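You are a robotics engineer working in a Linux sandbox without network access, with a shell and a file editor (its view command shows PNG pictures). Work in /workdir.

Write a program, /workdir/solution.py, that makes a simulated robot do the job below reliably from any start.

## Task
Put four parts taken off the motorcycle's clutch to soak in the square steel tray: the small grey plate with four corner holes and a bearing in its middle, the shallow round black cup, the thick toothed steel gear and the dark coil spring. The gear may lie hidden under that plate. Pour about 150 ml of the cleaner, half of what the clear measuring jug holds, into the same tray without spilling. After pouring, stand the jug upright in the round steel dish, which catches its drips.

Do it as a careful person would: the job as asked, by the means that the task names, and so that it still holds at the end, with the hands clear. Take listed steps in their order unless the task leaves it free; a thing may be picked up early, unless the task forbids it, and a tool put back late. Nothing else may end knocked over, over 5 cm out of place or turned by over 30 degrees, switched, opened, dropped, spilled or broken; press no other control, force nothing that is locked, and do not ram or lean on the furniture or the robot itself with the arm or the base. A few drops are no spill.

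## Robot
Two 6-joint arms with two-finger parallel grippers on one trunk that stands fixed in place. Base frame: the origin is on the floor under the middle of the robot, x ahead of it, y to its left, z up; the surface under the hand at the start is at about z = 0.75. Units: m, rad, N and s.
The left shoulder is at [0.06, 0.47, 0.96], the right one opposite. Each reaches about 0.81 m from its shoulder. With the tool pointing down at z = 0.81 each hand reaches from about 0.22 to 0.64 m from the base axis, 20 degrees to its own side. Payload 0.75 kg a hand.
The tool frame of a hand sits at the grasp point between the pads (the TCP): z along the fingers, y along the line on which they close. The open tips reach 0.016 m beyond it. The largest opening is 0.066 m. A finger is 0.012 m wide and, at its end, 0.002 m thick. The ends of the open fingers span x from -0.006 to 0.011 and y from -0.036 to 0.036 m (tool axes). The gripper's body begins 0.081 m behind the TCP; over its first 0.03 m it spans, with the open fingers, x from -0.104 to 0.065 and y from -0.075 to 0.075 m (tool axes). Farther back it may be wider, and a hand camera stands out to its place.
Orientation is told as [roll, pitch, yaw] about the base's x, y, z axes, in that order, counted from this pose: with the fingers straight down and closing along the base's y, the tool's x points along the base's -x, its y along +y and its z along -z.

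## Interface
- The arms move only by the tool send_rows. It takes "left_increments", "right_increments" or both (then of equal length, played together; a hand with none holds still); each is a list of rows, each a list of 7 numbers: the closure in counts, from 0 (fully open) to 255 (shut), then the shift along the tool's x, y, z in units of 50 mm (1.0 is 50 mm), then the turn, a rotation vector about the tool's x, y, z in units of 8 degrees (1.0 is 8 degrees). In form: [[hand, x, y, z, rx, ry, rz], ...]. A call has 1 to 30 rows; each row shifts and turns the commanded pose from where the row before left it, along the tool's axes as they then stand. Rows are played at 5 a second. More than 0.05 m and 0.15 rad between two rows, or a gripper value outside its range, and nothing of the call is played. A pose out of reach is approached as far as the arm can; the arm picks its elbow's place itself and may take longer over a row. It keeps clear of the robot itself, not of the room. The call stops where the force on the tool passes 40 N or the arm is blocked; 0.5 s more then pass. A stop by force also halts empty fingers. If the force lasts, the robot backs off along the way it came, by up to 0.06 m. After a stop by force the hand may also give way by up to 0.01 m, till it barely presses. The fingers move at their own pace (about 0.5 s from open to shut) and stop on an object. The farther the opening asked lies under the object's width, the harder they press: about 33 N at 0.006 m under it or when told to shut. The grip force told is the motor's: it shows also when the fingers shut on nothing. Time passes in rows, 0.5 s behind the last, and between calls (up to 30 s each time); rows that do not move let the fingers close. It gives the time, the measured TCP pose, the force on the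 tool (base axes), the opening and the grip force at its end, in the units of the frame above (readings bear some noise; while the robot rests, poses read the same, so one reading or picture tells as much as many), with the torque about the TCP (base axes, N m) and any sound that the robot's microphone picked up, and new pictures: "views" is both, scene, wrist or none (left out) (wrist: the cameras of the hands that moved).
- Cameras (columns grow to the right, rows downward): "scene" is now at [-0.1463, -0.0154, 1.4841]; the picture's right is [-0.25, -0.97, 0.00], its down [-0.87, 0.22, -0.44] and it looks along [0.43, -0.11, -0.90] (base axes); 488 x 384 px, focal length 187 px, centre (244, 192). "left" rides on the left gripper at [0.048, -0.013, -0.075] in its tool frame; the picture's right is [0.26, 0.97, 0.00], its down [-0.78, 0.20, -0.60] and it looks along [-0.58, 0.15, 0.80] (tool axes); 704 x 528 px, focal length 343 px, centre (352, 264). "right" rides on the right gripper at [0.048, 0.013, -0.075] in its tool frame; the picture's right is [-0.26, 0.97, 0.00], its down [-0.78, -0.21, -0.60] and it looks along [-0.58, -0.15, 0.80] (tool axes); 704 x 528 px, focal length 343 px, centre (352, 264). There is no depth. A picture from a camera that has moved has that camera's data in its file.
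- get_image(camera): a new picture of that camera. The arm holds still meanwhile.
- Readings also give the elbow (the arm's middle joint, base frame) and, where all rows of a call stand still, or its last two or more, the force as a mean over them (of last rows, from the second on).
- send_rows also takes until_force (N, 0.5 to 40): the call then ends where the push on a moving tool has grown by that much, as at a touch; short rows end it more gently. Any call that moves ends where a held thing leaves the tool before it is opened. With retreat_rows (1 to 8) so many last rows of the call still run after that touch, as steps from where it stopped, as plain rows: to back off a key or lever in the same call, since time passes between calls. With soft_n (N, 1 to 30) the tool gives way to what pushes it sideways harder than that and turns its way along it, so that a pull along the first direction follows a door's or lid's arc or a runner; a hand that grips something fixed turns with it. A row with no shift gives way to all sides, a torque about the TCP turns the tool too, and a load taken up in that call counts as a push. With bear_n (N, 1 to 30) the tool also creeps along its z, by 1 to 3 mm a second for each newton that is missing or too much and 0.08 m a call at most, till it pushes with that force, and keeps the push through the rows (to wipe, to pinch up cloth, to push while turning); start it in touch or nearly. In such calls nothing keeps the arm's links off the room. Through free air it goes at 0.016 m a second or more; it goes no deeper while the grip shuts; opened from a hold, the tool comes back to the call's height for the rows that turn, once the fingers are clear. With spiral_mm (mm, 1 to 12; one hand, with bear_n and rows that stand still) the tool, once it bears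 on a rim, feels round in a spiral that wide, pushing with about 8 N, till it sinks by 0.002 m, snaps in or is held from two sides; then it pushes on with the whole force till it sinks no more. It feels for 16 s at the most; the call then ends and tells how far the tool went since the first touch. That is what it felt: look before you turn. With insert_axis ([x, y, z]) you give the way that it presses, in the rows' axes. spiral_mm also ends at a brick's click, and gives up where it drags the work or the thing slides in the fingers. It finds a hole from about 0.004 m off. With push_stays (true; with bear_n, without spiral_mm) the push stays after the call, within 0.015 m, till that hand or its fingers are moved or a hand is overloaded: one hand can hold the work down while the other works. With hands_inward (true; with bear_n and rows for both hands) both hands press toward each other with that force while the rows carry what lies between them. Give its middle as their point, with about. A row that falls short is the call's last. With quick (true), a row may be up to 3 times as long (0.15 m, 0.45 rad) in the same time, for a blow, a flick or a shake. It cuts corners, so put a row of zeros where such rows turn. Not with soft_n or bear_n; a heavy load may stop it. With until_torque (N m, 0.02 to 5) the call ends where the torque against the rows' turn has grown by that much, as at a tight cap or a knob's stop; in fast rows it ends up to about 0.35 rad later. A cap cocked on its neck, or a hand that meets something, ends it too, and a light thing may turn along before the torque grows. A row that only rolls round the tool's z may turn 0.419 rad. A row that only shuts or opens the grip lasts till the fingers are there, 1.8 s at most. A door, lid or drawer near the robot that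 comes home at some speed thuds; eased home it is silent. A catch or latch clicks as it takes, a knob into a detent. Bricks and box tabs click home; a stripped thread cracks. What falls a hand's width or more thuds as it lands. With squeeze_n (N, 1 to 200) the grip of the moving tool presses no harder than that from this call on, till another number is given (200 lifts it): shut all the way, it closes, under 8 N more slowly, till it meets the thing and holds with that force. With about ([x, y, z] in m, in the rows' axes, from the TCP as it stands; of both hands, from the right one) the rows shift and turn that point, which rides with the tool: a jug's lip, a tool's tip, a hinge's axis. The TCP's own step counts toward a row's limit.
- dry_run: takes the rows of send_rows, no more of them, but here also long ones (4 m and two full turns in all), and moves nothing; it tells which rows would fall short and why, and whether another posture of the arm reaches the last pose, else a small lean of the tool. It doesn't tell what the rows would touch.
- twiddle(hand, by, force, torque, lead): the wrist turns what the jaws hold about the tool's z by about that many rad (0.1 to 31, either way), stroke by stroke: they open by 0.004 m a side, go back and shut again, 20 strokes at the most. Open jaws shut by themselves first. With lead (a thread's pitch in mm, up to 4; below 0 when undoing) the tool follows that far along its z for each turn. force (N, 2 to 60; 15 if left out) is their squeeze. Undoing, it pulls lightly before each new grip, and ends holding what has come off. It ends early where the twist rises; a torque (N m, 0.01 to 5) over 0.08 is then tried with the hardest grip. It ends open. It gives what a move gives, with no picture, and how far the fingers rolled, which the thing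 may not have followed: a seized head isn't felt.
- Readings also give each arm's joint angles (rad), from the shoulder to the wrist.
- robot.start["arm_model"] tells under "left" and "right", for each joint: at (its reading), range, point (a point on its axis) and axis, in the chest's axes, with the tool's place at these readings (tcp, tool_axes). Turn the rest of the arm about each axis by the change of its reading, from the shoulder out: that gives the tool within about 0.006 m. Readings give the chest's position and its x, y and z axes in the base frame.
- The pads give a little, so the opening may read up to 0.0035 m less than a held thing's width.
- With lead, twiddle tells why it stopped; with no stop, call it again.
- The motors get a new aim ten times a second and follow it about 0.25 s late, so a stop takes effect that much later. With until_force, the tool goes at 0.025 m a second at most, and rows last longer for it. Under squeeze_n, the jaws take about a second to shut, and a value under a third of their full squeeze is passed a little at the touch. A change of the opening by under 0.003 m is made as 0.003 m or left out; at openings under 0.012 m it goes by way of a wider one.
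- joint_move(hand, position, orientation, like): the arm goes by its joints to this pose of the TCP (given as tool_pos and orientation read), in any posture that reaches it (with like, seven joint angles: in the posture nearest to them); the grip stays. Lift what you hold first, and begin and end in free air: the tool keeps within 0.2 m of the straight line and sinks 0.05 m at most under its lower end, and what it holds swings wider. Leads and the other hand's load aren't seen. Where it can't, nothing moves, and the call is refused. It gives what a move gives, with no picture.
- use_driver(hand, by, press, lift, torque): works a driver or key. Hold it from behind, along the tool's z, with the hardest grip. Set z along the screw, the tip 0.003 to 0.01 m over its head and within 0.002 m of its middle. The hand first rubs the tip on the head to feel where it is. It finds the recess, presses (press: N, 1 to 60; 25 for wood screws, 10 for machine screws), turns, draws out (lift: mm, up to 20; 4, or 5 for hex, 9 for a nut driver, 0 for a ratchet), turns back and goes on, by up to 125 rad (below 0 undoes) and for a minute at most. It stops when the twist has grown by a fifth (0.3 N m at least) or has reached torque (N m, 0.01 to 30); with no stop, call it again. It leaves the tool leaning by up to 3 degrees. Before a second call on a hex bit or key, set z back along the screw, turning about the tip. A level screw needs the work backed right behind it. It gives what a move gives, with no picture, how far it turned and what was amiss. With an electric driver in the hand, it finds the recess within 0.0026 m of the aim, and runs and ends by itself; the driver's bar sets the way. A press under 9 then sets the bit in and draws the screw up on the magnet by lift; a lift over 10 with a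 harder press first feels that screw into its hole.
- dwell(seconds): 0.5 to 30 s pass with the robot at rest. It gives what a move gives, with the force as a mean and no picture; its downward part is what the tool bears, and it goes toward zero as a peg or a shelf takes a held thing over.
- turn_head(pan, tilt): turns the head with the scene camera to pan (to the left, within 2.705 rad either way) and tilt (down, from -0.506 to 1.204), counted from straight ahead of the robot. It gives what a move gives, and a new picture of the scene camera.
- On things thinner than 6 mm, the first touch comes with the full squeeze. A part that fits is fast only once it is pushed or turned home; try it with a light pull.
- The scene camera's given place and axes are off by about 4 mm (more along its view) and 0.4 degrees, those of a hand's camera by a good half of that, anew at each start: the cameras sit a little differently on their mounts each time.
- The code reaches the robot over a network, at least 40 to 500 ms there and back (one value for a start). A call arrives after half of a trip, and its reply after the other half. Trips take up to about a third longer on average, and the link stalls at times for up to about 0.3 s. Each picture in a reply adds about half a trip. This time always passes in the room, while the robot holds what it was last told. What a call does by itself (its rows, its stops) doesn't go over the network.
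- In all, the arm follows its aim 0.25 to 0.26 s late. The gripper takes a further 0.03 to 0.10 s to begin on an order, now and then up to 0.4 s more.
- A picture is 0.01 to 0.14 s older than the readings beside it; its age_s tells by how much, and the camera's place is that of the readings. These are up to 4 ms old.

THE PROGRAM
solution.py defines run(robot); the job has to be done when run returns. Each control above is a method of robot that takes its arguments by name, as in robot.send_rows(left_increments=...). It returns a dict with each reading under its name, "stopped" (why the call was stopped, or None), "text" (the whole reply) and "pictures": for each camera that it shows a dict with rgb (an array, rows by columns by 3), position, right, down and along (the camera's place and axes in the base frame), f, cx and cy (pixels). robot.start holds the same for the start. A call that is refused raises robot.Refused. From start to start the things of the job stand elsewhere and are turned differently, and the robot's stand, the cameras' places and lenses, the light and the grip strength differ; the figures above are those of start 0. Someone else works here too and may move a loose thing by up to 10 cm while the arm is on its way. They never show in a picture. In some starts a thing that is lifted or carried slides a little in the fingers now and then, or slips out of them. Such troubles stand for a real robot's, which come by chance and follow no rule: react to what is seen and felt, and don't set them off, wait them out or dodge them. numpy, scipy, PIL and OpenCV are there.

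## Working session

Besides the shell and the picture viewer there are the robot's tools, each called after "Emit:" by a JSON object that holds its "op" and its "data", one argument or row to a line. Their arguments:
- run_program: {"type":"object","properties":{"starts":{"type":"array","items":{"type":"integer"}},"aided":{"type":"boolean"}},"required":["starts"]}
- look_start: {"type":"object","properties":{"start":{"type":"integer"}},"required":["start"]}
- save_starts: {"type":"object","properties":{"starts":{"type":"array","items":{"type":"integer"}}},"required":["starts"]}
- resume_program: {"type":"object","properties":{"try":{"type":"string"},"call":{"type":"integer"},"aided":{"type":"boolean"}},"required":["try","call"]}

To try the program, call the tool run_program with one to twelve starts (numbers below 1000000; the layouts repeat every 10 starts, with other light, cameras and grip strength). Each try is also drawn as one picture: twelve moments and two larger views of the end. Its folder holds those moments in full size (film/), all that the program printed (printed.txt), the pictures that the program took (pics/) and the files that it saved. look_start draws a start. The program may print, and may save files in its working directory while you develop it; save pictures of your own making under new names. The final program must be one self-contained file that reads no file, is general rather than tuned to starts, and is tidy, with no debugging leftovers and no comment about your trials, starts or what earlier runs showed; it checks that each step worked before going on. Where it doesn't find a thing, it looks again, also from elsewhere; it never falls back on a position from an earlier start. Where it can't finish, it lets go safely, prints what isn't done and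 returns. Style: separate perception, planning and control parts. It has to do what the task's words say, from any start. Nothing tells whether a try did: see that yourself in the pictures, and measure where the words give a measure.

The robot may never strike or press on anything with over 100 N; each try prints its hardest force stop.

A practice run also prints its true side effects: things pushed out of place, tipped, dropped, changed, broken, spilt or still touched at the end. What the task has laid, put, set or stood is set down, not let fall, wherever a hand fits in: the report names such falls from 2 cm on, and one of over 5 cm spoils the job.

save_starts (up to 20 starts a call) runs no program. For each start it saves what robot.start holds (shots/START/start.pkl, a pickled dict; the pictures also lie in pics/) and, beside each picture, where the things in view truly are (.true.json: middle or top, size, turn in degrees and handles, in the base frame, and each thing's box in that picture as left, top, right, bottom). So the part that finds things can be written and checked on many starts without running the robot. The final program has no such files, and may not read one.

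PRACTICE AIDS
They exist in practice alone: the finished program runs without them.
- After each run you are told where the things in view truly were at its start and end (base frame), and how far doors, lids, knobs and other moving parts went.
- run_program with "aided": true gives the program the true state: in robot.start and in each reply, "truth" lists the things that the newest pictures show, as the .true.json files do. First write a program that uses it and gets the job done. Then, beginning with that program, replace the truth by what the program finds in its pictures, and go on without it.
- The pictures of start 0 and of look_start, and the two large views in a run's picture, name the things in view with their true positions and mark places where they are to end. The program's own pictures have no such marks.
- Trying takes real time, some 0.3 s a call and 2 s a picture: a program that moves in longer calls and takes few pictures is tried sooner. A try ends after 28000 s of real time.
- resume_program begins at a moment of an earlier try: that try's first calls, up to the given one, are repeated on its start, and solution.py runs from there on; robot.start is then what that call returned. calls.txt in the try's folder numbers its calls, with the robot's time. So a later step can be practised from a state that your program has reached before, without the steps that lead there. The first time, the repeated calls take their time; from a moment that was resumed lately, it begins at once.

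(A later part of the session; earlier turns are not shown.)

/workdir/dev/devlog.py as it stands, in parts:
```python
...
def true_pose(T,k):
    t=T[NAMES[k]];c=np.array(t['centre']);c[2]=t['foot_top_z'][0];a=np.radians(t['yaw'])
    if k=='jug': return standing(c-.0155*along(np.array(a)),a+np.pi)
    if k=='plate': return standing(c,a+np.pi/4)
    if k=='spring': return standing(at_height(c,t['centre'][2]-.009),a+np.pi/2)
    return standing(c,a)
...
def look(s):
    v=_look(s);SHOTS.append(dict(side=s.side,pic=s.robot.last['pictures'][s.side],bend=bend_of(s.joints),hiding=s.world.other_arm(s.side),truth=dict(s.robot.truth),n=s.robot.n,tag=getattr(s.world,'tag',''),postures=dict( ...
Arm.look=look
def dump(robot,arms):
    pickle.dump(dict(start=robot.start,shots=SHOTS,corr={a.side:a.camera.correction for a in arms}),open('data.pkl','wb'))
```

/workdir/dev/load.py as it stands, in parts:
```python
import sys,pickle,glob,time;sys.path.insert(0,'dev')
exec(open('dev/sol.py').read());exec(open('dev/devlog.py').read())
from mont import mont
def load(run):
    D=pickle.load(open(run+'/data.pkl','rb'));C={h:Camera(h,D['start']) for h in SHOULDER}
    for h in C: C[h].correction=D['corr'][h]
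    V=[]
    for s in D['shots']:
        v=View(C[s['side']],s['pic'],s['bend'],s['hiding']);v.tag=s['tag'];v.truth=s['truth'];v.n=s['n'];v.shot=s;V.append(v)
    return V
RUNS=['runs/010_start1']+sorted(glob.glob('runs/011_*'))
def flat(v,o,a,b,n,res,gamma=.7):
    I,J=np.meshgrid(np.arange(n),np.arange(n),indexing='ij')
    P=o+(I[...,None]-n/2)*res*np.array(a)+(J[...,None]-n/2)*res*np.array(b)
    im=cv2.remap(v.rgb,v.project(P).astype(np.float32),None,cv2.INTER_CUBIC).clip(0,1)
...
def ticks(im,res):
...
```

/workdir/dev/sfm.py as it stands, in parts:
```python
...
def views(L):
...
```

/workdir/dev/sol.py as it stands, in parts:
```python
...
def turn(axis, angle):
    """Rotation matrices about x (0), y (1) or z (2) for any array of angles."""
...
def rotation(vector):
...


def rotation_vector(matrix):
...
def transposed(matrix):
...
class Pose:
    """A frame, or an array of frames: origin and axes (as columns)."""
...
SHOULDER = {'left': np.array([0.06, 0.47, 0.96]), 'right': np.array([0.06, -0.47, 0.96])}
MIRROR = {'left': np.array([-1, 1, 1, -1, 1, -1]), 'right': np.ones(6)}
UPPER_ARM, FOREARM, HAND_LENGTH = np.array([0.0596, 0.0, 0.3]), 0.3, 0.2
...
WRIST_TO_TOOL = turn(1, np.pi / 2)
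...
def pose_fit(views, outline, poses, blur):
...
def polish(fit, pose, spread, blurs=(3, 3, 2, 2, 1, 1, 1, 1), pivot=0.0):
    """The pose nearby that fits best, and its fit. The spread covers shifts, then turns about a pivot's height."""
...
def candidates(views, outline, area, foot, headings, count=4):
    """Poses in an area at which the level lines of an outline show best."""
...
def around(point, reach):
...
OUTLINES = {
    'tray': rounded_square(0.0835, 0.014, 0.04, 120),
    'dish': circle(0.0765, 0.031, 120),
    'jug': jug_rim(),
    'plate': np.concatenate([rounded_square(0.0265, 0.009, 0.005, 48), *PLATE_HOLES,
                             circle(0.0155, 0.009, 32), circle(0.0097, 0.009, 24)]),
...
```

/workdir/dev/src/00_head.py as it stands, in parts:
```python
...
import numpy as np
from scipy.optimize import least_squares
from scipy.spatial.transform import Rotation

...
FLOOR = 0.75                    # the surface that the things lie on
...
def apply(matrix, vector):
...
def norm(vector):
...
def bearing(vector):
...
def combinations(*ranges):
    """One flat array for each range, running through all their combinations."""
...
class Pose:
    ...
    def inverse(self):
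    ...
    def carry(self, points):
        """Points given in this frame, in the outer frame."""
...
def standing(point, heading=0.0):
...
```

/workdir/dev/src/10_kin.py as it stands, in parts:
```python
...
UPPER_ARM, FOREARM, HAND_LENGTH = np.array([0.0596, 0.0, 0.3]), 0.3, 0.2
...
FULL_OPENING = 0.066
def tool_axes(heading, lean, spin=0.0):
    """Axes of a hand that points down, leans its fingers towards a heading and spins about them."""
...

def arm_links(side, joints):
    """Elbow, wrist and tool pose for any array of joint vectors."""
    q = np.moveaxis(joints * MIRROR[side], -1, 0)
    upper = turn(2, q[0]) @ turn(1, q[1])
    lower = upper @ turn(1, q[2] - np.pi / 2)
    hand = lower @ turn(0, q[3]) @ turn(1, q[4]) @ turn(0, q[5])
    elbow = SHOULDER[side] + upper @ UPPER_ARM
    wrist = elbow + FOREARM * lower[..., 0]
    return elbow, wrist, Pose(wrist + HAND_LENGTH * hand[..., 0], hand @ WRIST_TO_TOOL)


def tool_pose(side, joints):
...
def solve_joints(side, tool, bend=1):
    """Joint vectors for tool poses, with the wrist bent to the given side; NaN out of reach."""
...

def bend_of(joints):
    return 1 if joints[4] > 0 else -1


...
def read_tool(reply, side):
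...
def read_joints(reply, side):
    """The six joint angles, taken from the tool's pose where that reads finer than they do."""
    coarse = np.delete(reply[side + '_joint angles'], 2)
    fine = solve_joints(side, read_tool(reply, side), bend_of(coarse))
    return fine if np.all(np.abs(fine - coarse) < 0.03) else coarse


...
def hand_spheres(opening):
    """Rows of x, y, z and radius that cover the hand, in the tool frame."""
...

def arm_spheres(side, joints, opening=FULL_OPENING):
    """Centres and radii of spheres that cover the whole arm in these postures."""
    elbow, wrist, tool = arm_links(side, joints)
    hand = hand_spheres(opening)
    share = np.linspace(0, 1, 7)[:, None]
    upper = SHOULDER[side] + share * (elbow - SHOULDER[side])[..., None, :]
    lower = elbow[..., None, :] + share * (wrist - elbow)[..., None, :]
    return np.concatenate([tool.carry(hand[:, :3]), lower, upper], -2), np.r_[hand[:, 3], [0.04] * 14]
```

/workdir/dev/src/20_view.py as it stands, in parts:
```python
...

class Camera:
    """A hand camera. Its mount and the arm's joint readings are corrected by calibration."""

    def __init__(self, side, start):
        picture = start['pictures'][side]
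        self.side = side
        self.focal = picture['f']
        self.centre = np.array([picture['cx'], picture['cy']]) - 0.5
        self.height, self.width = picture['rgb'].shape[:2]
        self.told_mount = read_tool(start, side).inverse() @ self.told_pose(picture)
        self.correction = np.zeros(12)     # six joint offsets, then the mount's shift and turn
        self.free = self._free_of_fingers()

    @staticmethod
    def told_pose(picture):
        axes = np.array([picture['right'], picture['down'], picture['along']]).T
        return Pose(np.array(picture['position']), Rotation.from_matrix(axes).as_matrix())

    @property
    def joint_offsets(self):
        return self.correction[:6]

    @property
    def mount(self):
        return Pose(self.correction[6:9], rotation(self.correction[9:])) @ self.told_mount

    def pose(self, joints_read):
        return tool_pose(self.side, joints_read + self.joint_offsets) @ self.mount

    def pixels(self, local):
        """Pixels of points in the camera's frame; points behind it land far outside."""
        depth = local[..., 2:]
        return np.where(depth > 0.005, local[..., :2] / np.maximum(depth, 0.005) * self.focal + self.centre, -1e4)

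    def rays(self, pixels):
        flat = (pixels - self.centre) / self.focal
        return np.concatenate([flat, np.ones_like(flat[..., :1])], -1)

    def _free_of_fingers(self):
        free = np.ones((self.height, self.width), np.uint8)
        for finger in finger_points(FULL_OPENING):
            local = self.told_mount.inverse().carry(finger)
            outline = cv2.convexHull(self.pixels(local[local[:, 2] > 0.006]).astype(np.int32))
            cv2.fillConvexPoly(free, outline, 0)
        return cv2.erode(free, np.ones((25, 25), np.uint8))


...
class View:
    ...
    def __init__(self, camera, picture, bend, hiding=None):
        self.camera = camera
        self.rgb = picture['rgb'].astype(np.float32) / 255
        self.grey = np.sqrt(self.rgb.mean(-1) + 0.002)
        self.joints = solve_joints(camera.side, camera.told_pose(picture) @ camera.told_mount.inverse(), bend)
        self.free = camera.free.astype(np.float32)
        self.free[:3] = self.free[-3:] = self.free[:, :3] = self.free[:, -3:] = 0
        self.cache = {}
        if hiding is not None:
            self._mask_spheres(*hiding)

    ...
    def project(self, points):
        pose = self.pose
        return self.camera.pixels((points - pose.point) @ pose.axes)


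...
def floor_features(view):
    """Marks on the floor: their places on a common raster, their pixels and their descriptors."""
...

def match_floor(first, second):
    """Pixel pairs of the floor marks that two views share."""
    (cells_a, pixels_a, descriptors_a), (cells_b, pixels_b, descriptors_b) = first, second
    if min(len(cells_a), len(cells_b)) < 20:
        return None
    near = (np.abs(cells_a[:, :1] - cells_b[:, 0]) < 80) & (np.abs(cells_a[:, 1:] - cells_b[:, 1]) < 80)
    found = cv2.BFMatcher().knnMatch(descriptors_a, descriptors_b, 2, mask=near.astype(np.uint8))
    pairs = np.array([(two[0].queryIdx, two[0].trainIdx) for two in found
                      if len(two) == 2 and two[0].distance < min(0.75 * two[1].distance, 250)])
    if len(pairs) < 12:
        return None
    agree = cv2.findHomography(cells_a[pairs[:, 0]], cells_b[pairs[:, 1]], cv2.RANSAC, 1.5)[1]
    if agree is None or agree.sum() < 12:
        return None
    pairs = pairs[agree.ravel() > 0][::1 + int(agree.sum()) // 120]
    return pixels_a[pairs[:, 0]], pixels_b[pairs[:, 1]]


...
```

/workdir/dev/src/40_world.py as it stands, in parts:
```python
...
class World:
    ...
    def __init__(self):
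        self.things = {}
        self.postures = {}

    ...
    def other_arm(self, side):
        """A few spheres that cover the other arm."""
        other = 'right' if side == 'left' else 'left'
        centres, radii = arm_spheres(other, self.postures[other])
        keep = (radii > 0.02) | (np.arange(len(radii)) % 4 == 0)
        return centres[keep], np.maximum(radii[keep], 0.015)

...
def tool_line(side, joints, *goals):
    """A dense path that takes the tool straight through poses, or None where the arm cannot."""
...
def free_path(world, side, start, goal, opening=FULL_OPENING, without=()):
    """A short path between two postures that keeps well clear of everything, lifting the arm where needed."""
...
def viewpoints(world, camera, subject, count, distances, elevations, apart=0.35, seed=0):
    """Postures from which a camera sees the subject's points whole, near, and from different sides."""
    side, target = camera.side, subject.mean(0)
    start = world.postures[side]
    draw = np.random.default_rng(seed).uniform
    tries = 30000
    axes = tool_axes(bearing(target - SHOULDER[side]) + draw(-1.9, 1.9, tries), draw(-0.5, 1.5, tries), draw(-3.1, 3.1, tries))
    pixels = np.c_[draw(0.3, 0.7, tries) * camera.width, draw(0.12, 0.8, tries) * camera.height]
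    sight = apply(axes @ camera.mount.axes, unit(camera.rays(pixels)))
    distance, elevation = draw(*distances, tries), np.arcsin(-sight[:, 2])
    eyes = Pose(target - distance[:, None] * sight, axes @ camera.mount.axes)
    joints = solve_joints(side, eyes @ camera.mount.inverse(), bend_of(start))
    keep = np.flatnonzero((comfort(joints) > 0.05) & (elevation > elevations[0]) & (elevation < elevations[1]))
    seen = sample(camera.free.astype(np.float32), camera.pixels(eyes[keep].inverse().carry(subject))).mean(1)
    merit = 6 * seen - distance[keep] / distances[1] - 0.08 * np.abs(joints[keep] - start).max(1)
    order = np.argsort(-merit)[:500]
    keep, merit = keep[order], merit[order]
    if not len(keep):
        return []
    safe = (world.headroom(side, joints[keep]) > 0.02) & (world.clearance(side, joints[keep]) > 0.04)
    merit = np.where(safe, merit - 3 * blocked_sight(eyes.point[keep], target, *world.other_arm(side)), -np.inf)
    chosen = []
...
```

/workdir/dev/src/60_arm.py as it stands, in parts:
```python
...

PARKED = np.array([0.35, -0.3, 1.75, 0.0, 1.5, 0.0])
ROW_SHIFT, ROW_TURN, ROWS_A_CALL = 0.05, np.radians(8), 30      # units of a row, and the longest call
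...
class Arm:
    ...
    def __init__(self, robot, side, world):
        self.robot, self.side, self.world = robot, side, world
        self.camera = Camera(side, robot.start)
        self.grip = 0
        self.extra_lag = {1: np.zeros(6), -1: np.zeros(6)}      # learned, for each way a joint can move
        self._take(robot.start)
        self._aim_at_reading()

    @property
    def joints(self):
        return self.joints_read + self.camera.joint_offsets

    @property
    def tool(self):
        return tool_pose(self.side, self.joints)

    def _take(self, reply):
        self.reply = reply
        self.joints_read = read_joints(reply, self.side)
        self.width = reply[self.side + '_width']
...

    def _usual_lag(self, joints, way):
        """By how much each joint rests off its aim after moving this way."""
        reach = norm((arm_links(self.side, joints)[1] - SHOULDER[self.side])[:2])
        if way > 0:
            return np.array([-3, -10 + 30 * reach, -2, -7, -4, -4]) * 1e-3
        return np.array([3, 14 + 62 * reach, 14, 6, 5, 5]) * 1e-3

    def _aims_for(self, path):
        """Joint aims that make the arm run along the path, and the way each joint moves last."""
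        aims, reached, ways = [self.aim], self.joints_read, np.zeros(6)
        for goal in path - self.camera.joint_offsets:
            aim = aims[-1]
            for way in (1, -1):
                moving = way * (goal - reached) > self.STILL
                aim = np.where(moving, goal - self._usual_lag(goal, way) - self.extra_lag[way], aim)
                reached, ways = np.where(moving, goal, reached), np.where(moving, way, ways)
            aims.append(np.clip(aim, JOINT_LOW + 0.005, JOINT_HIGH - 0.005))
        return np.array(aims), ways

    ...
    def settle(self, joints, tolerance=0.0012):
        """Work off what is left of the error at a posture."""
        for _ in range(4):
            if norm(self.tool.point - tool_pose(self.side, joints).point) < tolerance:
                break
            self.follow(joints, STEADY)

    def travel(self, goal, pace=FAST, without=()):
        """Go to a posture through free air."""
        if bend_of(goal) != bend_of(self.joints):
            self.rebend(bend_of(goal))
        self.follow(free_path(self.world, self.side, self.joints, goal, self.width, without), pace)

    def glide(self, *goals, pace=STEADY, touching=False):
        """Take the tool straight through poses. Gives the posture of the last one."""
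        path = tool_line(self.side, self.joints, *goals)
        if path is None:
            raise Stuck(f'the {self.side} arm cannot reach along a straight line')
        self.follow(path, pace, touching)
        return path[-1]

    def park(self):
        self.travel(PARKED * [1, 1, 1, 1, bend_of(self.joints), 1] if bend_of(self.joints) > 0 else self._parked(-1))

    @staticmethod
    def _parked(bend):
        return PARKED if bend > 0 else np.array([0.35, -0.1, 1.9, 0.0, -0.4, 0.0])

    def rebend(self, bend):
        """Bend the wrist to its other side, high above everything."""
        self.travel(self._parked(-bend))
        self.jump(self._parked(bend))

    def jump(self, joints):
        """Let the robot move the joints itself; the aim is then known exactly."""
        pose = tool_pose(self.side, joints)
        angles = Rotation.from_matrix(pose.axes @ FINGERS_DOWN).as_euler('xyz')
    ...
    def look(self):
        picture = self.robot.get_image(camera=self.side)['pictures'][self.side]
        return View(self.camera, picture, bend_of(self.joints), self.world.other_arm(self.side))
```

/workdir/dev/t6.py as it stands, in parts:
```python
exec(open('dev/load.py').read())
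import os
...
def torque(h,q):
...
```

```bash
cd /workdir; cat > dev/t9.py <<'E'
__name__='x';exec(open('dev/t6.py').read())
np.set_printoptions(precision=1)
groups=dict(off=np.radians([2]*6),mount=np.r_[[.003]*3,np.radians([.3]*3)],shift=[.008]*3,tilt=np.radians([.7]*2),sag=np.radians([.2,.3,1.5,1.5]),back=np.radians([.3]*2),gain=[.01]*6,ecc=[.01]*12,links=[.003]*2,skew=np.radians([.5]*4),scale=[.004])
def model(h,Q,TQ,M,x):
    g=lambda k,n:x.get(k,np.zeros(n))
    q=Q+g('off',6)+g('gain',6)*Q+g('ecc',12)[:6]*np.sin(Q)+g('ecc',12)[6:]*np.cos(Q);q[:,1:5]+=g('sag',4)*TQ[:,1:5];q[:,3:5]+=g('back',2)*np.tanh(TQ[:,3:5]/.03)
    k=g('skew',4);q=(q*MIRROR[h]).T
    up=rotation(np.r_[g('tilt',2),0])@turn(2,q[0])@turn(0,k[0])@turn(1,q[1]);lo=up@turn(0,k[1])@turn(2,k[2])@turn(1,q[2]-np.pi/2);ha=lo@turn(0,q[3])@turn(2,k[3])@turn(1,q[4])@turn(0,q[5])
    p=SHOULDER[h]+g('shift',3)+up@(UPPER_ARM+[0,0,g('links',2)[0]])+(FOREARM+g('links',2)[1])*lo[...,0]+.2*ha[...,0]
    m=g('mount',6);c=Pose(p,ha@WRIST_TO_TOOL)@Pose(m[:3],rotation(m[3:]))@M
    o=np.array([.45,0,.75]);return Pose(o+(c.point-o)*(1+g('scale',1)),c.axes)
sets=['off mount scale','shift','shift tilt','sag','sag back','gain','ecc','shift sag back','shift gain','shift ecc','shift tilt sag back','shift tilt links skew','shift tilt sag back gain','shift tilt sag back ecc']
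tab=[]
for run in sys.argv[1:]:
  D=pickle.load(open(run+'/free.pkl','rb'))
  for h in SHOULDER:
    d=[r for r in D if r[0]==h and r[6]>150];Q=np.array([r[1] for r in d]);M=Pose(d[0][2],d[0][3]);P=np.array([r[4] for r in d]);A=np.array([r[5] for r in d]);TQ=np.array([torque(h,q) for q in Q]);row=[]
    for st in sets:
        ks=list(dict.fromkeys((sets[0]+' '+st).split()));sp_=np.concatenate([groups[k] for k in ks]);cut=np.cumsum([len(groups[k]) for k in ks])[:-1]
        def res(s):
            c=model(h,Q,TQ,M,dict(zip(ks,np.split(s*sp_,cut))));return np.r_[(c.point-P).ravel()/.0005,rotation_vector(c.axes@transposed(A)).ravel()/.0015,s]
        s=least_squares(res,np.zeros(len(sp_)));n=len(Q)*3
        row.append(2*s.cost+np.linalg.slogdet(s.jac.T@s.jac)[1])
        if st=='shift tilt sag back': print(run[-7:],h,len(Q),'rms mm',(s.fun[:n].std()*.5).round(2),'mrad',(s.fun[n:2*n].std()*1.5).round(2),*[f'{k}{v*1e3}' for k,v in zip(ks,np.split(s.x*sp_,cut)) if k not in('mount',)])
    tab.append(row)
for st,r in zip(sets,np.array(tab).T): print(f'{st:28s}',r.round().astype(int),r.sum().round())
E
python dev/t9.py runs/011_start7 runs/011_start2 runs/011_start4 runs/011_start9 runs/011_start5 runs/010_start1
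```

```text
_start7 left 17 rms mm 0.24 mrad 0.81 off[ 22.4  -2.6   5.9 -70.   14.7  19.7] scale[1.1] shift[ 4.5 -2.9  0.3] tilt[ 4.2 -0.1] sag[ 0.   0.1 -0.3  4.8] back[ 0.6 -1.1]
_start7 right 12 rms mm 0.24 mrad 1.23 off[ 13.7   5.6   2.  -49.1 -85.5  36.5] scale[1.9] shift[-16.2   4.8  -0.2] tilt[-8.4 -7.1] sag[ 0.2 -1.   1.9 -3.5] back[-0.2  0.7]
_start2 left 17 rms mm 0.21 mrad 0.67 off[-14.4   4.6  -9.9  38.8 -37.1 -32.6] scale[1.8] shift[-10.8   1.   -0.4] tilt[-2.6  0.1] sag[ 0.   0.3  0.1 -1.5] back[0.1 0.2]
_start2 right 12 rms mm 0.14 mrad 0.35 off[  3.5  -0.4  -0.9 -12.4 -19.4   5.9] scale[2.1] shift[-5.   0.  -0.2] tilt[1.  0.5] sag[ 0.  -0.1 -0.4 -1.2] back[0.2 0.1]
_start4 left 17 rms mm 0.24 mrad 0.98 off[  6.2   3.9  -5.6 -17.5 -52.6  52.1] scale[0.1] shift[-10.5   0.3  -0.3] tilt[ 3.5 -3.1] sag[ 0.2  0.4  5.2 -2.7] back[-1.3  0.6]
_start4 right 12 rms mm 0.2 mrad 0.44 off[-13.4  -0.9  -5.2  35.5  24.7 -18.7] scale[0.8] shift[ 3.7  0.4 -0.4] tilt[ 5.3 -1.6] sag[ 0.3  1.7 -0.1 -1.4] back[0.2 0.7]
_start9 left 17 rms mm 0.37 mrad 1.54 off[-21.9  -1.6  -2.   71.4 -78.4  55.3] scale[-0.1] shift[-16.4   4.4   1.2] tilt[-2.   3.5] sag[ 0.   0.3  4.9 -1.2] back[-0.2  0.2]
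_start9 right 12 rms mm 0.15 mrad 0.29 off[  9.    7.6  -7.8 -33.7   7.3  56. ] scale[0.5] shift[-0.7  1.7 -1.1] tilt[-1.9 -6.2] sag[ 0.1  0.6 -0.5 -0.8] back[0.1 0.1]
_start5 left 17 rms mm 0.19 mrad 0.95 off[ -6.3   7.1  -1.2  15.4  62.8 -34.4] scale[0.5] shift[11.   0.   0.1] tilt[ 0.6 -3.7] sag[ 0.  -0.3  0.8  0.4] back[ 0.1 -0.1]
_start5 right 12 rms mm 0.14 mrad 0.39 off[ -5.3   2.9   1.4  15.4 -53.6  -4.2] scale[0.8] shift[-8.8 -1.5  0.3] tilt[ 0.7 -3.1] sag[-0.1 -0.1  0.9  0.1] back[-0.   0.1]
_start1 left 17 rms mm 0.14 mrad 0.32 off[ -6.  -12.1  -2.7  20.6  22.6  37.9] scale[0.8] shift[ 3.2  2.2 -0.6] tilt[-0.5 13.6] sag[ 0.1 -0.4  0.2 -0.5] back[-0.   0.2]
_start1 right 12 rms mm 0.18 mrad 0.52 off[-31.3   6.   -1.   85.7 -17.7  -4.7] scale[1.] shift[-6.3 -2.5 -0.2] tilt[ 6.2 -5.6] sag[-0.  -0.4  1.   0.9] back[-0.4  0.1]
off mount scale              [ 685 4017 1695  298 1807  262 3418  296 1676  759 1258  677] 16849.0
shift                        [194 430 149 111 227 142 289 206 191 125 704 180] 2948.0
shift tilt                   [156 161 145 119 164 126 225 123 154 124 132 131] 1760.0
sag                          [ 685 3858 1665  309 1685  257 3083  292 1587  722 1155  683] 15981.0
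sag back                     [ 676 3800 1670  315 1675  257 3078  298 1584  712 1056  678] 15799.0
gain                         [ 624 3788 1549  314 1479  259 2786  306 1581  708 1085  596] 15076.0
ecc                          [ 622 3382 1509  322 1428  263 2740  289 1514  676 1007  569] 14320.0
shift sag back               [199 430 173 135 227 157 284 199 208 147 551 162] 2872.0
shift gain                   [208 445 175 138 226 159 278 215 213 149 540 173] 2920.0
shift ecc                    [220 378 185 149 237 167 276 212 220 156 514 181] 2894.0
shift tilt sag back          [179 182 172 143 186 146 245 147 179 147 157 154] 2036.0
shift tilt links skew        [175 174 166 138 183 144 227 142 173 141 154 149] 1967.0
shift tilt sag back gain     [201 197 193 163 205 162 255 165 199 166 180 171] 2256.0
shift tilt sag back ecc      [212 197 203 172 214 173 257 174 207 174 192 181] 2356.0
```

```bash
cd /workdir; python - <<'E'
import re
def sub(p,a,b,cnt=1):
    s=open(p).read();assert a in s,(p,a);open(p,'w').write(s.replace(a,b) if cnt==0 else s.replace(a,b,cnt))
p='dev/src/10_kin.py';s=open(p).read()
i=s.index('def arm_links');j=s.index('def bend_of')
s=s[:i]+'''class Limb:
    """The linkage of one arm. Joint vectors are the motors' readings; any array of them will do."""

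    def __init__(self, side):
        self.side = side
        self.base = standing(SHOULDER[side])    # calibration corrects the base and the offsets
        self.offsets = np.zeros(6)
        self.posture = None

    def links(self, joints):
        """Elbow, wrist and tool pose."""
        q = np.moveaxis((joints + self.offsets) * MIRROR[self.side], -1, 0)
        upper = self.base.axes @ turn(2, q[0]) @ turn(1, q[1])
        lower = upper @ turn(1, q[2] - np.pi / 2)
        hand = lower @ turn(0, q[3]) @ turn(1, q[4]) @ turn(0, q[5])
        elbow = self.base.point + upper @ UPPER_ARM
        wrist = elbow + FOREARM * lower[..., 0]
        return elbow, wrist, Pose(wrist + HAND_LENGTH * hand[..., 0], hand @ WRIST_TO_TOOL)

    def tool(self, joints):
        return self.links(joints)[2]

    def solve(self, tool, bend):
        """Joint vectors for tool poses, with the wrist bent to the given side; NaN out of reach."""
        tool = self.base.inverse() @ tool
        wrist = tool.point - HAND_LENGTH * tool.axes[..., 2]
        span, upper, kink = norm(wrist), norm(UPPER_ARM), np.arctan2(UPPER_ARM[0], UPPER_ARM[2])
        with np.errstate(invalid='ignore'):
            at_shoulder = np.arccos((upper ** 2 + span ** 2 - FOREARM ** 2) / (2 * upper * span))
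            at_elbow = np.arccos((upper ** 2 + FOREARM ** 2 - span ** 2) / (2 * upper * FOREARM))
        base = bearing(wrist)
        shoulder = np.arctan2(norm(wrist[..., :2]), wrist[..., 2]) - at_shoulder - kink
        elbow = np.pi - at_elbow + kink
        rest = transposed(turn(2, base) @ turn(1, shoulder + elbow - np.pi / 2)) @ tool.axes @ WRIST_TO_TOOL.T
        return MIRROR[self.side] * np.stack([
            base, shoulder, elbow,
            np.arctan2(bend * rest[..., 1, 0], -bend * rest[..., 2, 0]),
            bend * np.arccos(np.clip(rest[..., 0, 0], -1, 1)),
            np.arctan2(bend * rest[..., 0, 1], bend * rest[..., 0, 2])], -1) - self.offsets

    def spheres(self, joints, opening=FULL_OPENING):
        """Centres and radii of spheres that cover the hand, the forearm and, last, the upper arm."""
        elbow, wrist, tool = self.links(joints)
        hand = hand_spheres(opening)
        share = np.linspace(0, 1, 7)[:, None]
        upper = self.base.point + share * (elbow - self.base.point)[..., None, :]
        lower = elbow[..., None, :] + share * (wrist - elbow)[..., None, :]
        return np.concatenate([tool.carry(hand[:, :3]), lower, upper], -2), np.r_[hand[:, 3], [0.04] * 14]


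'''+s[j:]
s=s[:s.index('def arm_spheres')]
s=s.replace("fine = solve_joints(side, read_tool(reply, side), bend_of(coarse))","fine = Limb(side).solve(read_tool(reply, side), bend_of(coarse))")
open(p,'w').write(s)

p='dev/src/20_view.py';s=open(p).read()
i=s.index('class Camera');j=s.index('    def pixels')
s=s[:i]+'''class Camera:
    """A hand camera, with the corrections that calibration finds for its mount and for its arm."""

    # How far off things may be: joint readings; shift and turn of the mount; shift and tilt of the base.
    DOUBT = np.r_[np.radians([0.8, 0.4, 0.4, 2.5, 2.5, 2.5]), [0.0025] * 3, np.radians([0.25] * 3),
                  0.01, 0.003, 0.0007, np.radians([0.35] * 2)]

    def __init__(self, limb, start):
        picture = start['pictures'][limb.side]
        self.limb = limb
        self.focal = picture['f']
        self.centre = np.array([picture['cx'], picture['cy']]) - 0.5
        self.height, self.width = picture['rgb'].shape[:2]
        self.told_mount = read_tool(start, limb.side).inverse() @ self.told_pose(picture)
        self.free = self._free_of_fingers()
        self.correct(np.zeros(len(self.DOUBT)))

    @staticmethod
    def told_pose(picture):
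        axes = np.array([picture['right'], picture['down'], picture['along']]).T
        return Pose(np.array(picture['position']), Rotation.from_matrix(axes).as_matrix())

    def correct(self, correction):
        self.correction = correction
        self.mount = Pose(correction[6:9], rotation(correction[9:12])) @ self.told_mount
        self.limb.offsets = correction[:6]
        self.limb.base = Pose(SHOULDER[self.limb.side] + correction[12:15], rotation([*correction[15:], 0]))

    def pose(self, joints):
        return self.limb.tool(joints) @ self.mount

'''+s[j:]
s=s.replace("solve_joints(camera.side, camera.told_pose(picture) @ camera.told_mount.inverse(), bend)","Limb(camera.limb.side).solve(camera.told_pose(picture) @ camera.told_mount.inverse(), bend)")
s=s.replace("return cv2.erode(free, np.ones((25, 25), np.uint8))","return cv2.erode(free, np.ones((25, 25), np.uint8)).astype(np.float32)").replace("self.free = camera.free.astype(np.float32)","self.free = camera.free.copy()")
s=s.replace('''    @property
    def pose(self):
        return self.camera.pose(self.joints)
''','''    def locate(self):
        """Take the camera's pose from the calibration as it now stands."""
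        self.pose = self.camera.pose(self.joints)
''').replace("        self.cache = {}\n","        self.cache = {}\n        self.locate()\n").replace('''        pose = self.pose
        return self.camera.pixels((points - pose.point) @ pose.axes)''','''        return self.camera.pixels((points - self.pose.point) @ self.pose.axes)''')
i=s.index('def match_floor')
s=s[:i]+'''def match_floor(first, second, slack):
    """Pixel pairs of the floor marks that two views share, no more than so many cells apart."""
    (cells_a, pixels_a, descriptors_a), (cells_b, pixels_b, descriptors_b) = first, second
    if min(len(cells_a), len(cells_b)) < 20:
        return None
    near = cKDTree(cells_a).sparse_distance_matrix(cKDTree(cells_b), slack, output_type='ndarray')
    allowed = np.zeros((len(cells_a), len(cells_b)), np.uint8)
    allowed[near['i'], near['j']] = 1
    found = cv2.BFMatcher().knnMatch(descriptors_a, descriptors_b, 2, mask=allowed)
    pairs = np.array([(two[0].queryIdx, two[0].trainIdx) for two in found
                      if len(two) == 2 and two[0].distance < min(0.75 * two[1].distance, 250)])
    if len(pairs) < 12:
        return None
    agree = cv2.findHomography(cells_a[pairs[:, 0]], cells_b[pairs[:, 1]], cv2.RANSAC, 1.5)[1]
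    if agree is None or agree.sum() < 12:
        return None
    pairs = pairs[agree.ravel() > 0][::1 + int(agree.sum()) // 100]
    return pixels_a[pairs[:, 0]], pixels_b[pairs[:, 1]]


def calibrate(cameras, views, slack):
    """Correct both arms so that all views agree on the floor's marks. Tells for each view how many agree."""
    features = [floor_features(view) for view in views]
    ends, rays = [], []
    for i, j in itertools.combinations(range(len(views)), 2):
        pair = match_floor(features[i], features[j], slack / 0.001)
        if pair is not None:
            ends += [(i, j)] * len(pair[0])
            rays.append(np.stack([views[i].camera.rays(pair[0]), views[j].camera.rays(pair[1])], 1))
    if not ends:
        return np.zeros(len(views))
    ends, rays = np.array(ends), np.concatenate(rays)

    def misfit(scaled):
        for camera, share in zip(cameras, scaled.reshape(len(cameras), -1)):
            camera.correct(share * Camera.DOUBT)
        for view in views:
            view.locate()
        eyes = np.array([view.pose.point for view in views])[ends]
        sight = apply(np.array([view.pose.axes for view in views])[ends], rays)
        depth = (FLOOR - eyes[..., 2]) / np.minimum(sight[..., 2], -0.05)
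        marks = eyes + sight * depth[..., None]
        return (marks[:, 0] - marks[:, 1])[:, :2] / depth.mean(1, keepdims=True) * cameras[0].focal

    scaled = np.concatenate([camera.correction / Camera.DOUBT for camera in cameras])
    for tolerance in np.maximum(500 * slack * 0.55 ** np.arange(12), 0.7):
        error = misfit(scaled)
        slopes = np.stack([(misfit(scaled + step) - error).ravel() / 1e-3 for step in np.eye(len(scaled)) * 1e-3], 1)
        weighted = slopes.T * np.repeat(0.3 / (1 + (norm(error) / tolerance) ** 2) ** 2, 2)
        scaled = scaled - np.linalg.solve(weighted @ slopes + np.eye(len(scaled)), weighted @ error.ravel() + scaled)
    return np.bincount(ends[norm(misfit(scaled)) < 1].ravel(), minlength=len(views))


'''
open(p,'w').write(s)
sub('dev/src/00_head.py','from scipy.optimize import least_squares\n','from scipy.spatial import cKDTree\n')

p='dev/src/40_world.py';s=open(p).read()
s=s.replace("self.postures = {}","self.limbs = {side: Limb(side) for side in SHOULDER}")
s=s.replace('''        other = 'right' if side == 'left' else 'left'
        centres, radii = arm_spheres(other, self.postures[other])''','''        other = self.limbs['right' if limb.side == 'left' else 'left']
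        centres, radii = other.spheres(other.posture)''')
s=s.replace("side, target = camera.side, subject.mean(0)\n    start = world.postures[side]","limb, target = camera.limb, subject.mean(0)\n    start = limb.posture")
s=s.replace("SHOULDER[side]","limb.base.point").replace("camera.free.astype(np.float32)","camera.free")
s=re.sub(r"arm_spheres\(side, ","limb.spheres(",s);s=re.sub(r"tool_pose\(side, ","limb.tool(",s);s=re.sub(r"solve_joints\(side, ","limb.solve(",s)
s=re.sub(r"([(,] ?)side([,)])",r"\1limb\2",s).replace("{side}","{limb.side}").replace("Limb(limb)","Limb(side)")
open(p,'w').write(s)

p='dev/src/60_arm.py';s=open(p).read()
i=s.index("        self.camera = Camera");j=s.index("    def _usual_lag")
s=s[:i]+'''        self.limb, self.told = world.limbs[side], Limb(side)    # as calibrated, and as the robot takes it to be
        self.camera = Camera(self.limb, robot.start)
        self.grip = 0
        self.extra_lag = {1: np.zeros(6), -1: np.zeros(6)}      # learned, for each way a joint can move
        self._take(robot.start)
        self._aim_at_reading()

    @property
    def joints(self):
        return self.limb.posture

    @property
    def tool(self):
        return self.limb.tool(self.joints)

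    def _take(self, reply):
        self.reply = reply
        self.limb.posture = read_joints(reply, self.side)
        self.width = reply[self.side + '_width']

    def _aim_at_reading(self):
        self.aim, self.aim_pose = self.joints, read_tool(self.reply, self.side)

'''+s[j:]
s=s.replace("joints_read","joints").replace("path - self.camera.joint_offsets","path").replace("arm_links(self.side, joints)","self.told.links(joints)")
s=s.replace("tool_pose(self.side, joints).point) <","self.limb.tool(joints).point) <").replace("tool_pose(self.side, ","self.told.tool(")
s=s.replace("free_path(self.world, self.side","free_path(self.world, self.limb").replace("tool_line(self.side","tool_line(self.limb").replace("other_arm(self.side)","other_arm(self.limb)")
s=s.replace("self.travel(PARKED * [1, 1, 1, 1, bend_of(self.joints), 1] if bend_of(self.joints) > 0 else self._parked(-1))","self.travel(PARKED[bend_of(self.joints)])")
s=s.replace('''    @staticmethod
    def _parked(bend):
        return PARKED if bend > 0 else np.array([0.35, -0.1, 1.9, 0.0, -0.4, 0.0])

''','').replace("self._parked(-bend)","PARKED[-bend]").replace("self._parked(bend)","PARKED[bend]")
s=s.replace("PARKED = np.array([0.35, -0.3, 1.75, 0.0, 1.5, 0.0])","PARKED = {1: np.array([0.35, -0.3, 1.75, 0.0, 1.5, 0.0]),         # for each side that the wrist bends to\n          -1: np.array([0.35, -0.3, 2.3, 0.0, -0.4, 0.0])}")
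open(p,'w').write(s)
sub('dev/devlog.py',"s.world.other_arm(s.side)","s.world.other_arm(s.limb)");sub('dev/devlog.py',"postures=dict(s.world.postures)","postures={h:l.posture for h,l in s.world.limbs.items()}")
sub('dev/load.py',"C={h:Camera(h,D['start']) for h in SHOULDER}\n    for h in C: C[h].correction=D['corr'][h]","C={h:Camera(Limb(h),D['start']) for h in SHOULDER}\n    for h in C: C[h].correct(np.r_[D['corr'][h],np.zeros(17-len(D['corr'][h]))])")
E
dev/build.sh; grep -n "side" dev/src/40_world.py; cat > dev/t10.py <<'E'
exec(open('dev/load.py').read())
np.set_printoptions(precision=1)
for run in sys.argv[1:]:
    V=load(run);C=[V[0].camera,V[7].camera];T=V[-1].truth
    for c in C: c.correct(np.zeros(17))
    for v in V: v.locate()
    res=[];t=time.time()
    for S,slack in ((V[:14],.09),(V,.025)):
        n=calibrate(C,S,slack)
        for v in V: v.locate()
        P={};a=[];b=[]
        for k,foot,H,tag in (('tray',.75,np.arange(30)*np.pi/60,'tray'),('dish',.75,[0.],'dish'),('jug',.75,np.arange(24)*np.pi/12,'jug'),('plate',.768,np.arange(12)*np.pi/24,'plate'),('cup',.753,[0.],'plate')):
            tp=true_pose(T,k);c=candidates(V[:14],OUTLINES[k],around(tp.point,.12),foot,H,1)[0];W=[v for v in V if v.tag==tag]
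            P[k]=polish(lambda p,b:pose_fit(W,OUTLINES[k],p,b),c,[.002,.002,.0015,0,0,.05*(len(H)>1)]);a.append(P[k][0].point);b.append(tp.point)
        a,b=np.array(a),np.array(b);z=lambda p:p[:,0]+1j*p[:,1];c=np.linalg.lstsq(np.c_[z(a),np.ones(5)],z(b),rcond=None)[0]
        Q=[C[0].limb.solve(Pose(P['plate'][0].point,tool_axes(-.5,.7)),1),C[0].limb.solve(Pose(P['tray'][0].point,tool_axes(-.8,.4)),1),C[1].limb.solve(Pose(P['jug'][0].point+[0,-.09,.1],tool_axes(0,1.25)),1),C[1].limb.solve(Pose(P['dish'][0].point+[0,-.09,.1],tool_axes(0.8,1.25)),1)]
        res.append((Q,P));print(run[-7:],n.min(),int(np.median(n)),'scale',abs(c[0]).round(4),'resid',np.abs(c[0]*z(a)+c[1]-z(b))*1e3,'dz',(a-b)[:,2]*1e3,'fit',[round(float(p[1]),2) for p in P.values()],round(time.time()-t))
    print('   diff',*[(C[i//2].limb.tool(res[0][0][i]).point-C[i//2].limb.tool(res[1][0][i]).point)*1e3 for i in range(4)])
    D=pickle.load(open(run+'/data.pkl','rb'));D['corr']={c.limb.side:c.correction for c in C};pickle.dump(D,open(run+'/data.pkl','wb'))
E
export OMP_NUM_THREADS=1; python dev/t10.py runs/011_start{7,2,4,0,3,6} > out/a.txt & python dev/t10.py runs/011_start{9,5,8,12,15} runs/010_start1; wait; cat out/a.txt
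```

```text
44:SURROUNDINGS_TOP = 0.93         # beside the surveyed strip, taller things may stand
52:        self.limbs = {side: Limb(side) for side in SHOULDER}
65:        other = self.limbs['right' if limb.side == 'left' else 'left']
79:        beside = np.clip((SURVEYED.distance(centres) + radii) / 0.04, 0, 1)
80:        return (centres[..., 2] - radii - CLUTTER_TOP - beside * (SURROUNDINGS_TOP - CLUTTER_TOP)).min(-1)
134:        raise Stuck(f'no free path for the {limb.side} arm')
146:    """Postures from which a camera sees the subject's points whole, near, and from different sides."""
_start9 149 391 scale 1.0002 resid [0.5 0.5 1.2 0.7 0.2] dz [-0.7  1.5  0.7  2.2  0.9] fit [0.55, 0.55, 0.43, 0.49, 0.36] 8
_start9 16 525 scale 0.9996 resid [0.5 1.  1.1 0.8 0.8] dz [0.  1.4 0.8 2.4 1.1] fit [0.55, 0.55, 0.45, 0.5, 0.37] 22
   diff [ 0.7 -0.2  0.3] [ 1.   0.6 -0.2] [ 0.1  0.1 -0.2] [-0.1 -0.   0. ]
_start5 347 622 scale 1.0014 resid [0.5 0.2 0.6 0.3 0.3] dz [-0.8  1.8  1.2  1.7  0.2] fit [0.56, 0.55, 0.41, 0.5, 0.4] 7
_start5 14 549 scale 1.0011 resid [0.5 0.3 0.4 0.5 0.4] dz [-0.9  1.9  1.3  1.6  0.2] fit [0.56, 0.55, 0.41, 0.52, 0.41] 20
   diff [-0.  -0.2  0. ] [-0.  -0.1  0.2] [-0.   0.1 -0.1] [-0.  0.  0.]
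_start8 147 528 scale 1.0005 resid [1.3 1.2 0.7 1.1 0.9] dz [-0.7  3.2  1.6  2.2  0.3] fit [0.59, 0.58, 0.41, 0.54, 0.41] 8
_start8 117 752 scale 1.0007 resid [1.2 1.2 0.7 1.  0.9] dz [-1.   2.8  1.   2.   0.1] fit [0.59, 0.58, 0.41, 0.54, 0.41] 21
   diff [-0.1  0.2  0.1] [ 0.1  0.3 -0.1] [0.1 0.  0.2] [-0.1 -0.  -0. ]
start12 337 604 scale 1.0017 resid [0.2 0.2 0.1 0.1 0.4] dz [-0.8  1.1  1.2  1.7  0.3] fit [0.56, 0.52, 0.46, 0.51, 0.39] 7
start12 107 757 scale 1.0018 resid [0.4 0.3 0.2 0.3 0.5] dz [-0.8  1.1  1.   1.2 -0.1] fit [0.56, 0.52, 0.45, 0.52, 0.39] 20
   diff [ 0.  -0.1  0. ] [-0.1  0.6 -0.2] [-0.   0.1  0.2] [-0.1 -0.   0.1]
start15 340 593 scale 1.0007 resid [0.6 0.2 0.9 0.4 0.5] dz [-0.5  1.7  1.   2.3  0.8] fit [0.55, 0.55, 0.4, 0.48, 0.39] 8
start15 46 480 scale 1.0009 resid [0.5 0.4 0.7 0.5 0.6] dz [-0.8  1.7  0.9  1.3  0. ] fit [0.55, 0.55, 0.4, 0.5, 0.4] 21
   diff [-0.3 -0.3  0.3] [-0.3  0.1  0.1] [-0.2  0.1  0. ] [-0.1  0.   0.1]
_start1 104 746 scale 0.9982 resid [0.8 0.8 0.6 0.9 0.6] dz [-1.4  2.6  0.9  1.9  0. ] fit [0.57, 0.53, 0.43, 0.54, 0.43] 7
_start1 170 1115 scale 0.9983 resid [0.7 0.9 0.6 0.9 0.6] dz [-1.6  2.4  0.8  1.7 -0.1] fit [0.57, 0.53, 0.43, 0.54, 0.43] 19
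   diff [-0.  -0.   0.1] [-0.1  0.1  0.1] [-0.2  0.1 -0.2] [-0.   0.3 -0.3]
_start7 0 581 scale 1.0044 resid [0.6 0.5 0.5 0.5 0.5] dz [-0.5  1.7  0.3  1.4 -0.4] fit [0.56, 0.55, 0.32, 0.53, 0.43] 8
_start7 63 704 scale 1.0015 resid [0.9 0.6 1.2 0.7 0.7] dz [-0.3  1.2  0.4  1.5 -0.1] fit [0.56, 0.55, 0.34, 0.54, 0.44] 22
   diff [-0.1 -0.1  0.2] [-0.  -0.   0.3] [ 0.4  0.9 -0.5] [-0.4  0.1 -0.3]
_start2 191 510 scale 1.0018 resid [0.3 0.5 0.9 0.3 0.4] dz [-0.9  1.4  1.3  1.4 -0. ] fit [0.54, 0.52, 0.45, 0.48, 0.37] 7
_start2 135 597 scale 1.0014 resid [0.5 0.4 0.9 0.1 0.3] dz [-0.6  1.2  1.3  1.1 -0.4] fit [0.55, 0.52, 0.45, 0.47, 0.36] 20
   diff [-0.2 -0.   0.4] [-0.1  0.6 -0. ] [-0.1 -0.  -0.1] [-0.1 -0.1  0.1]
_start4 123 425 scale 0.9951 resid [0.9 0.5 0.6 0.7 0.2] dz [-0.2  1.9  1.5  1.6  0. ] fit [0.57, 0.54, 0.4, 0.53, 0.39] 8
_start4 106 582 scale 0.9956 resid [1.1 0.5 0.6 0.8 0.2] dz [-0.3  2.   1.   1.1 -0.4] fit [0.57, 0.54, 0.41, 0.53, 0.39] 21
   diff [ 0.  -0.3 -0.6] [-0.3 -0.2 -0.6] [-0.4 -0.   0.4] [-0.1  0.  -0.1]
_start0 138 714 scale 0.9995 resid [0.7 0.7 0.7 0.7 0.6] dz [-0.9  1.   1.   1.4 -0.3] fit [0.57, 0.51, 0.43, 0.53, 0.4] 7
_start0 128 1102 scale 0.9996 resid [0.6 0.7 0.5 0.6 0.6] dz [-0.9  1.1  1.1  1.1 -0.3] fit [0.57, 0.5, 0.44, 0.53, 0.4] 20
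   diff [-0.2  0.1  0.4] [-0.   0.2  0.1] [ 0.1  0.1 -0. ] [ 0.2  0.1 -0.1]
_start3 48 672 scale 0.9992 resid [0.4 0.8 0.3 0.6 0.5] dz [-0.4  3.9  1.   2.3  0.8] fit [0.57, 0.56, 0.38, 0.54, 0.42] 8
_start3 29 921 scale 0.9996 resid [0.7 1.2 0.5 0.9 0.7] dz [-0.9  3.3  0.7  1.7  0. ] fit [0.58, 0.55, 0.38, 0.54, 0.42] 21
   diff [ 0.4 -0.3 -0.4] [-0.2  0.1  0. ] [-0.1 -0.  -0.2] [ 0.2  0.2 -0.1]
_start6 146 780 scale 1.0027 resid [0.2 0.7 1.1 0.1 0.4] dz [-1.5  1.5  0.6  1.4 -0.5] fit [0.6, 0.51, 0.37, 0.54, 0.41] 7
_start6 201 1248 scale 1.0027 resid [0.3 0.5 0.9 0.1 0.3] dz [-1.3  2.   0.8  1.5 -0.4] fit [0.6, 0.5, 0.37, 0.54, 0.41] 20
   diff [ 0.  -0.1 -0.3] [-0.1  0.  -0.2] [-0.2  0.   0.1] [-0.1  0.3 -0.1]
```

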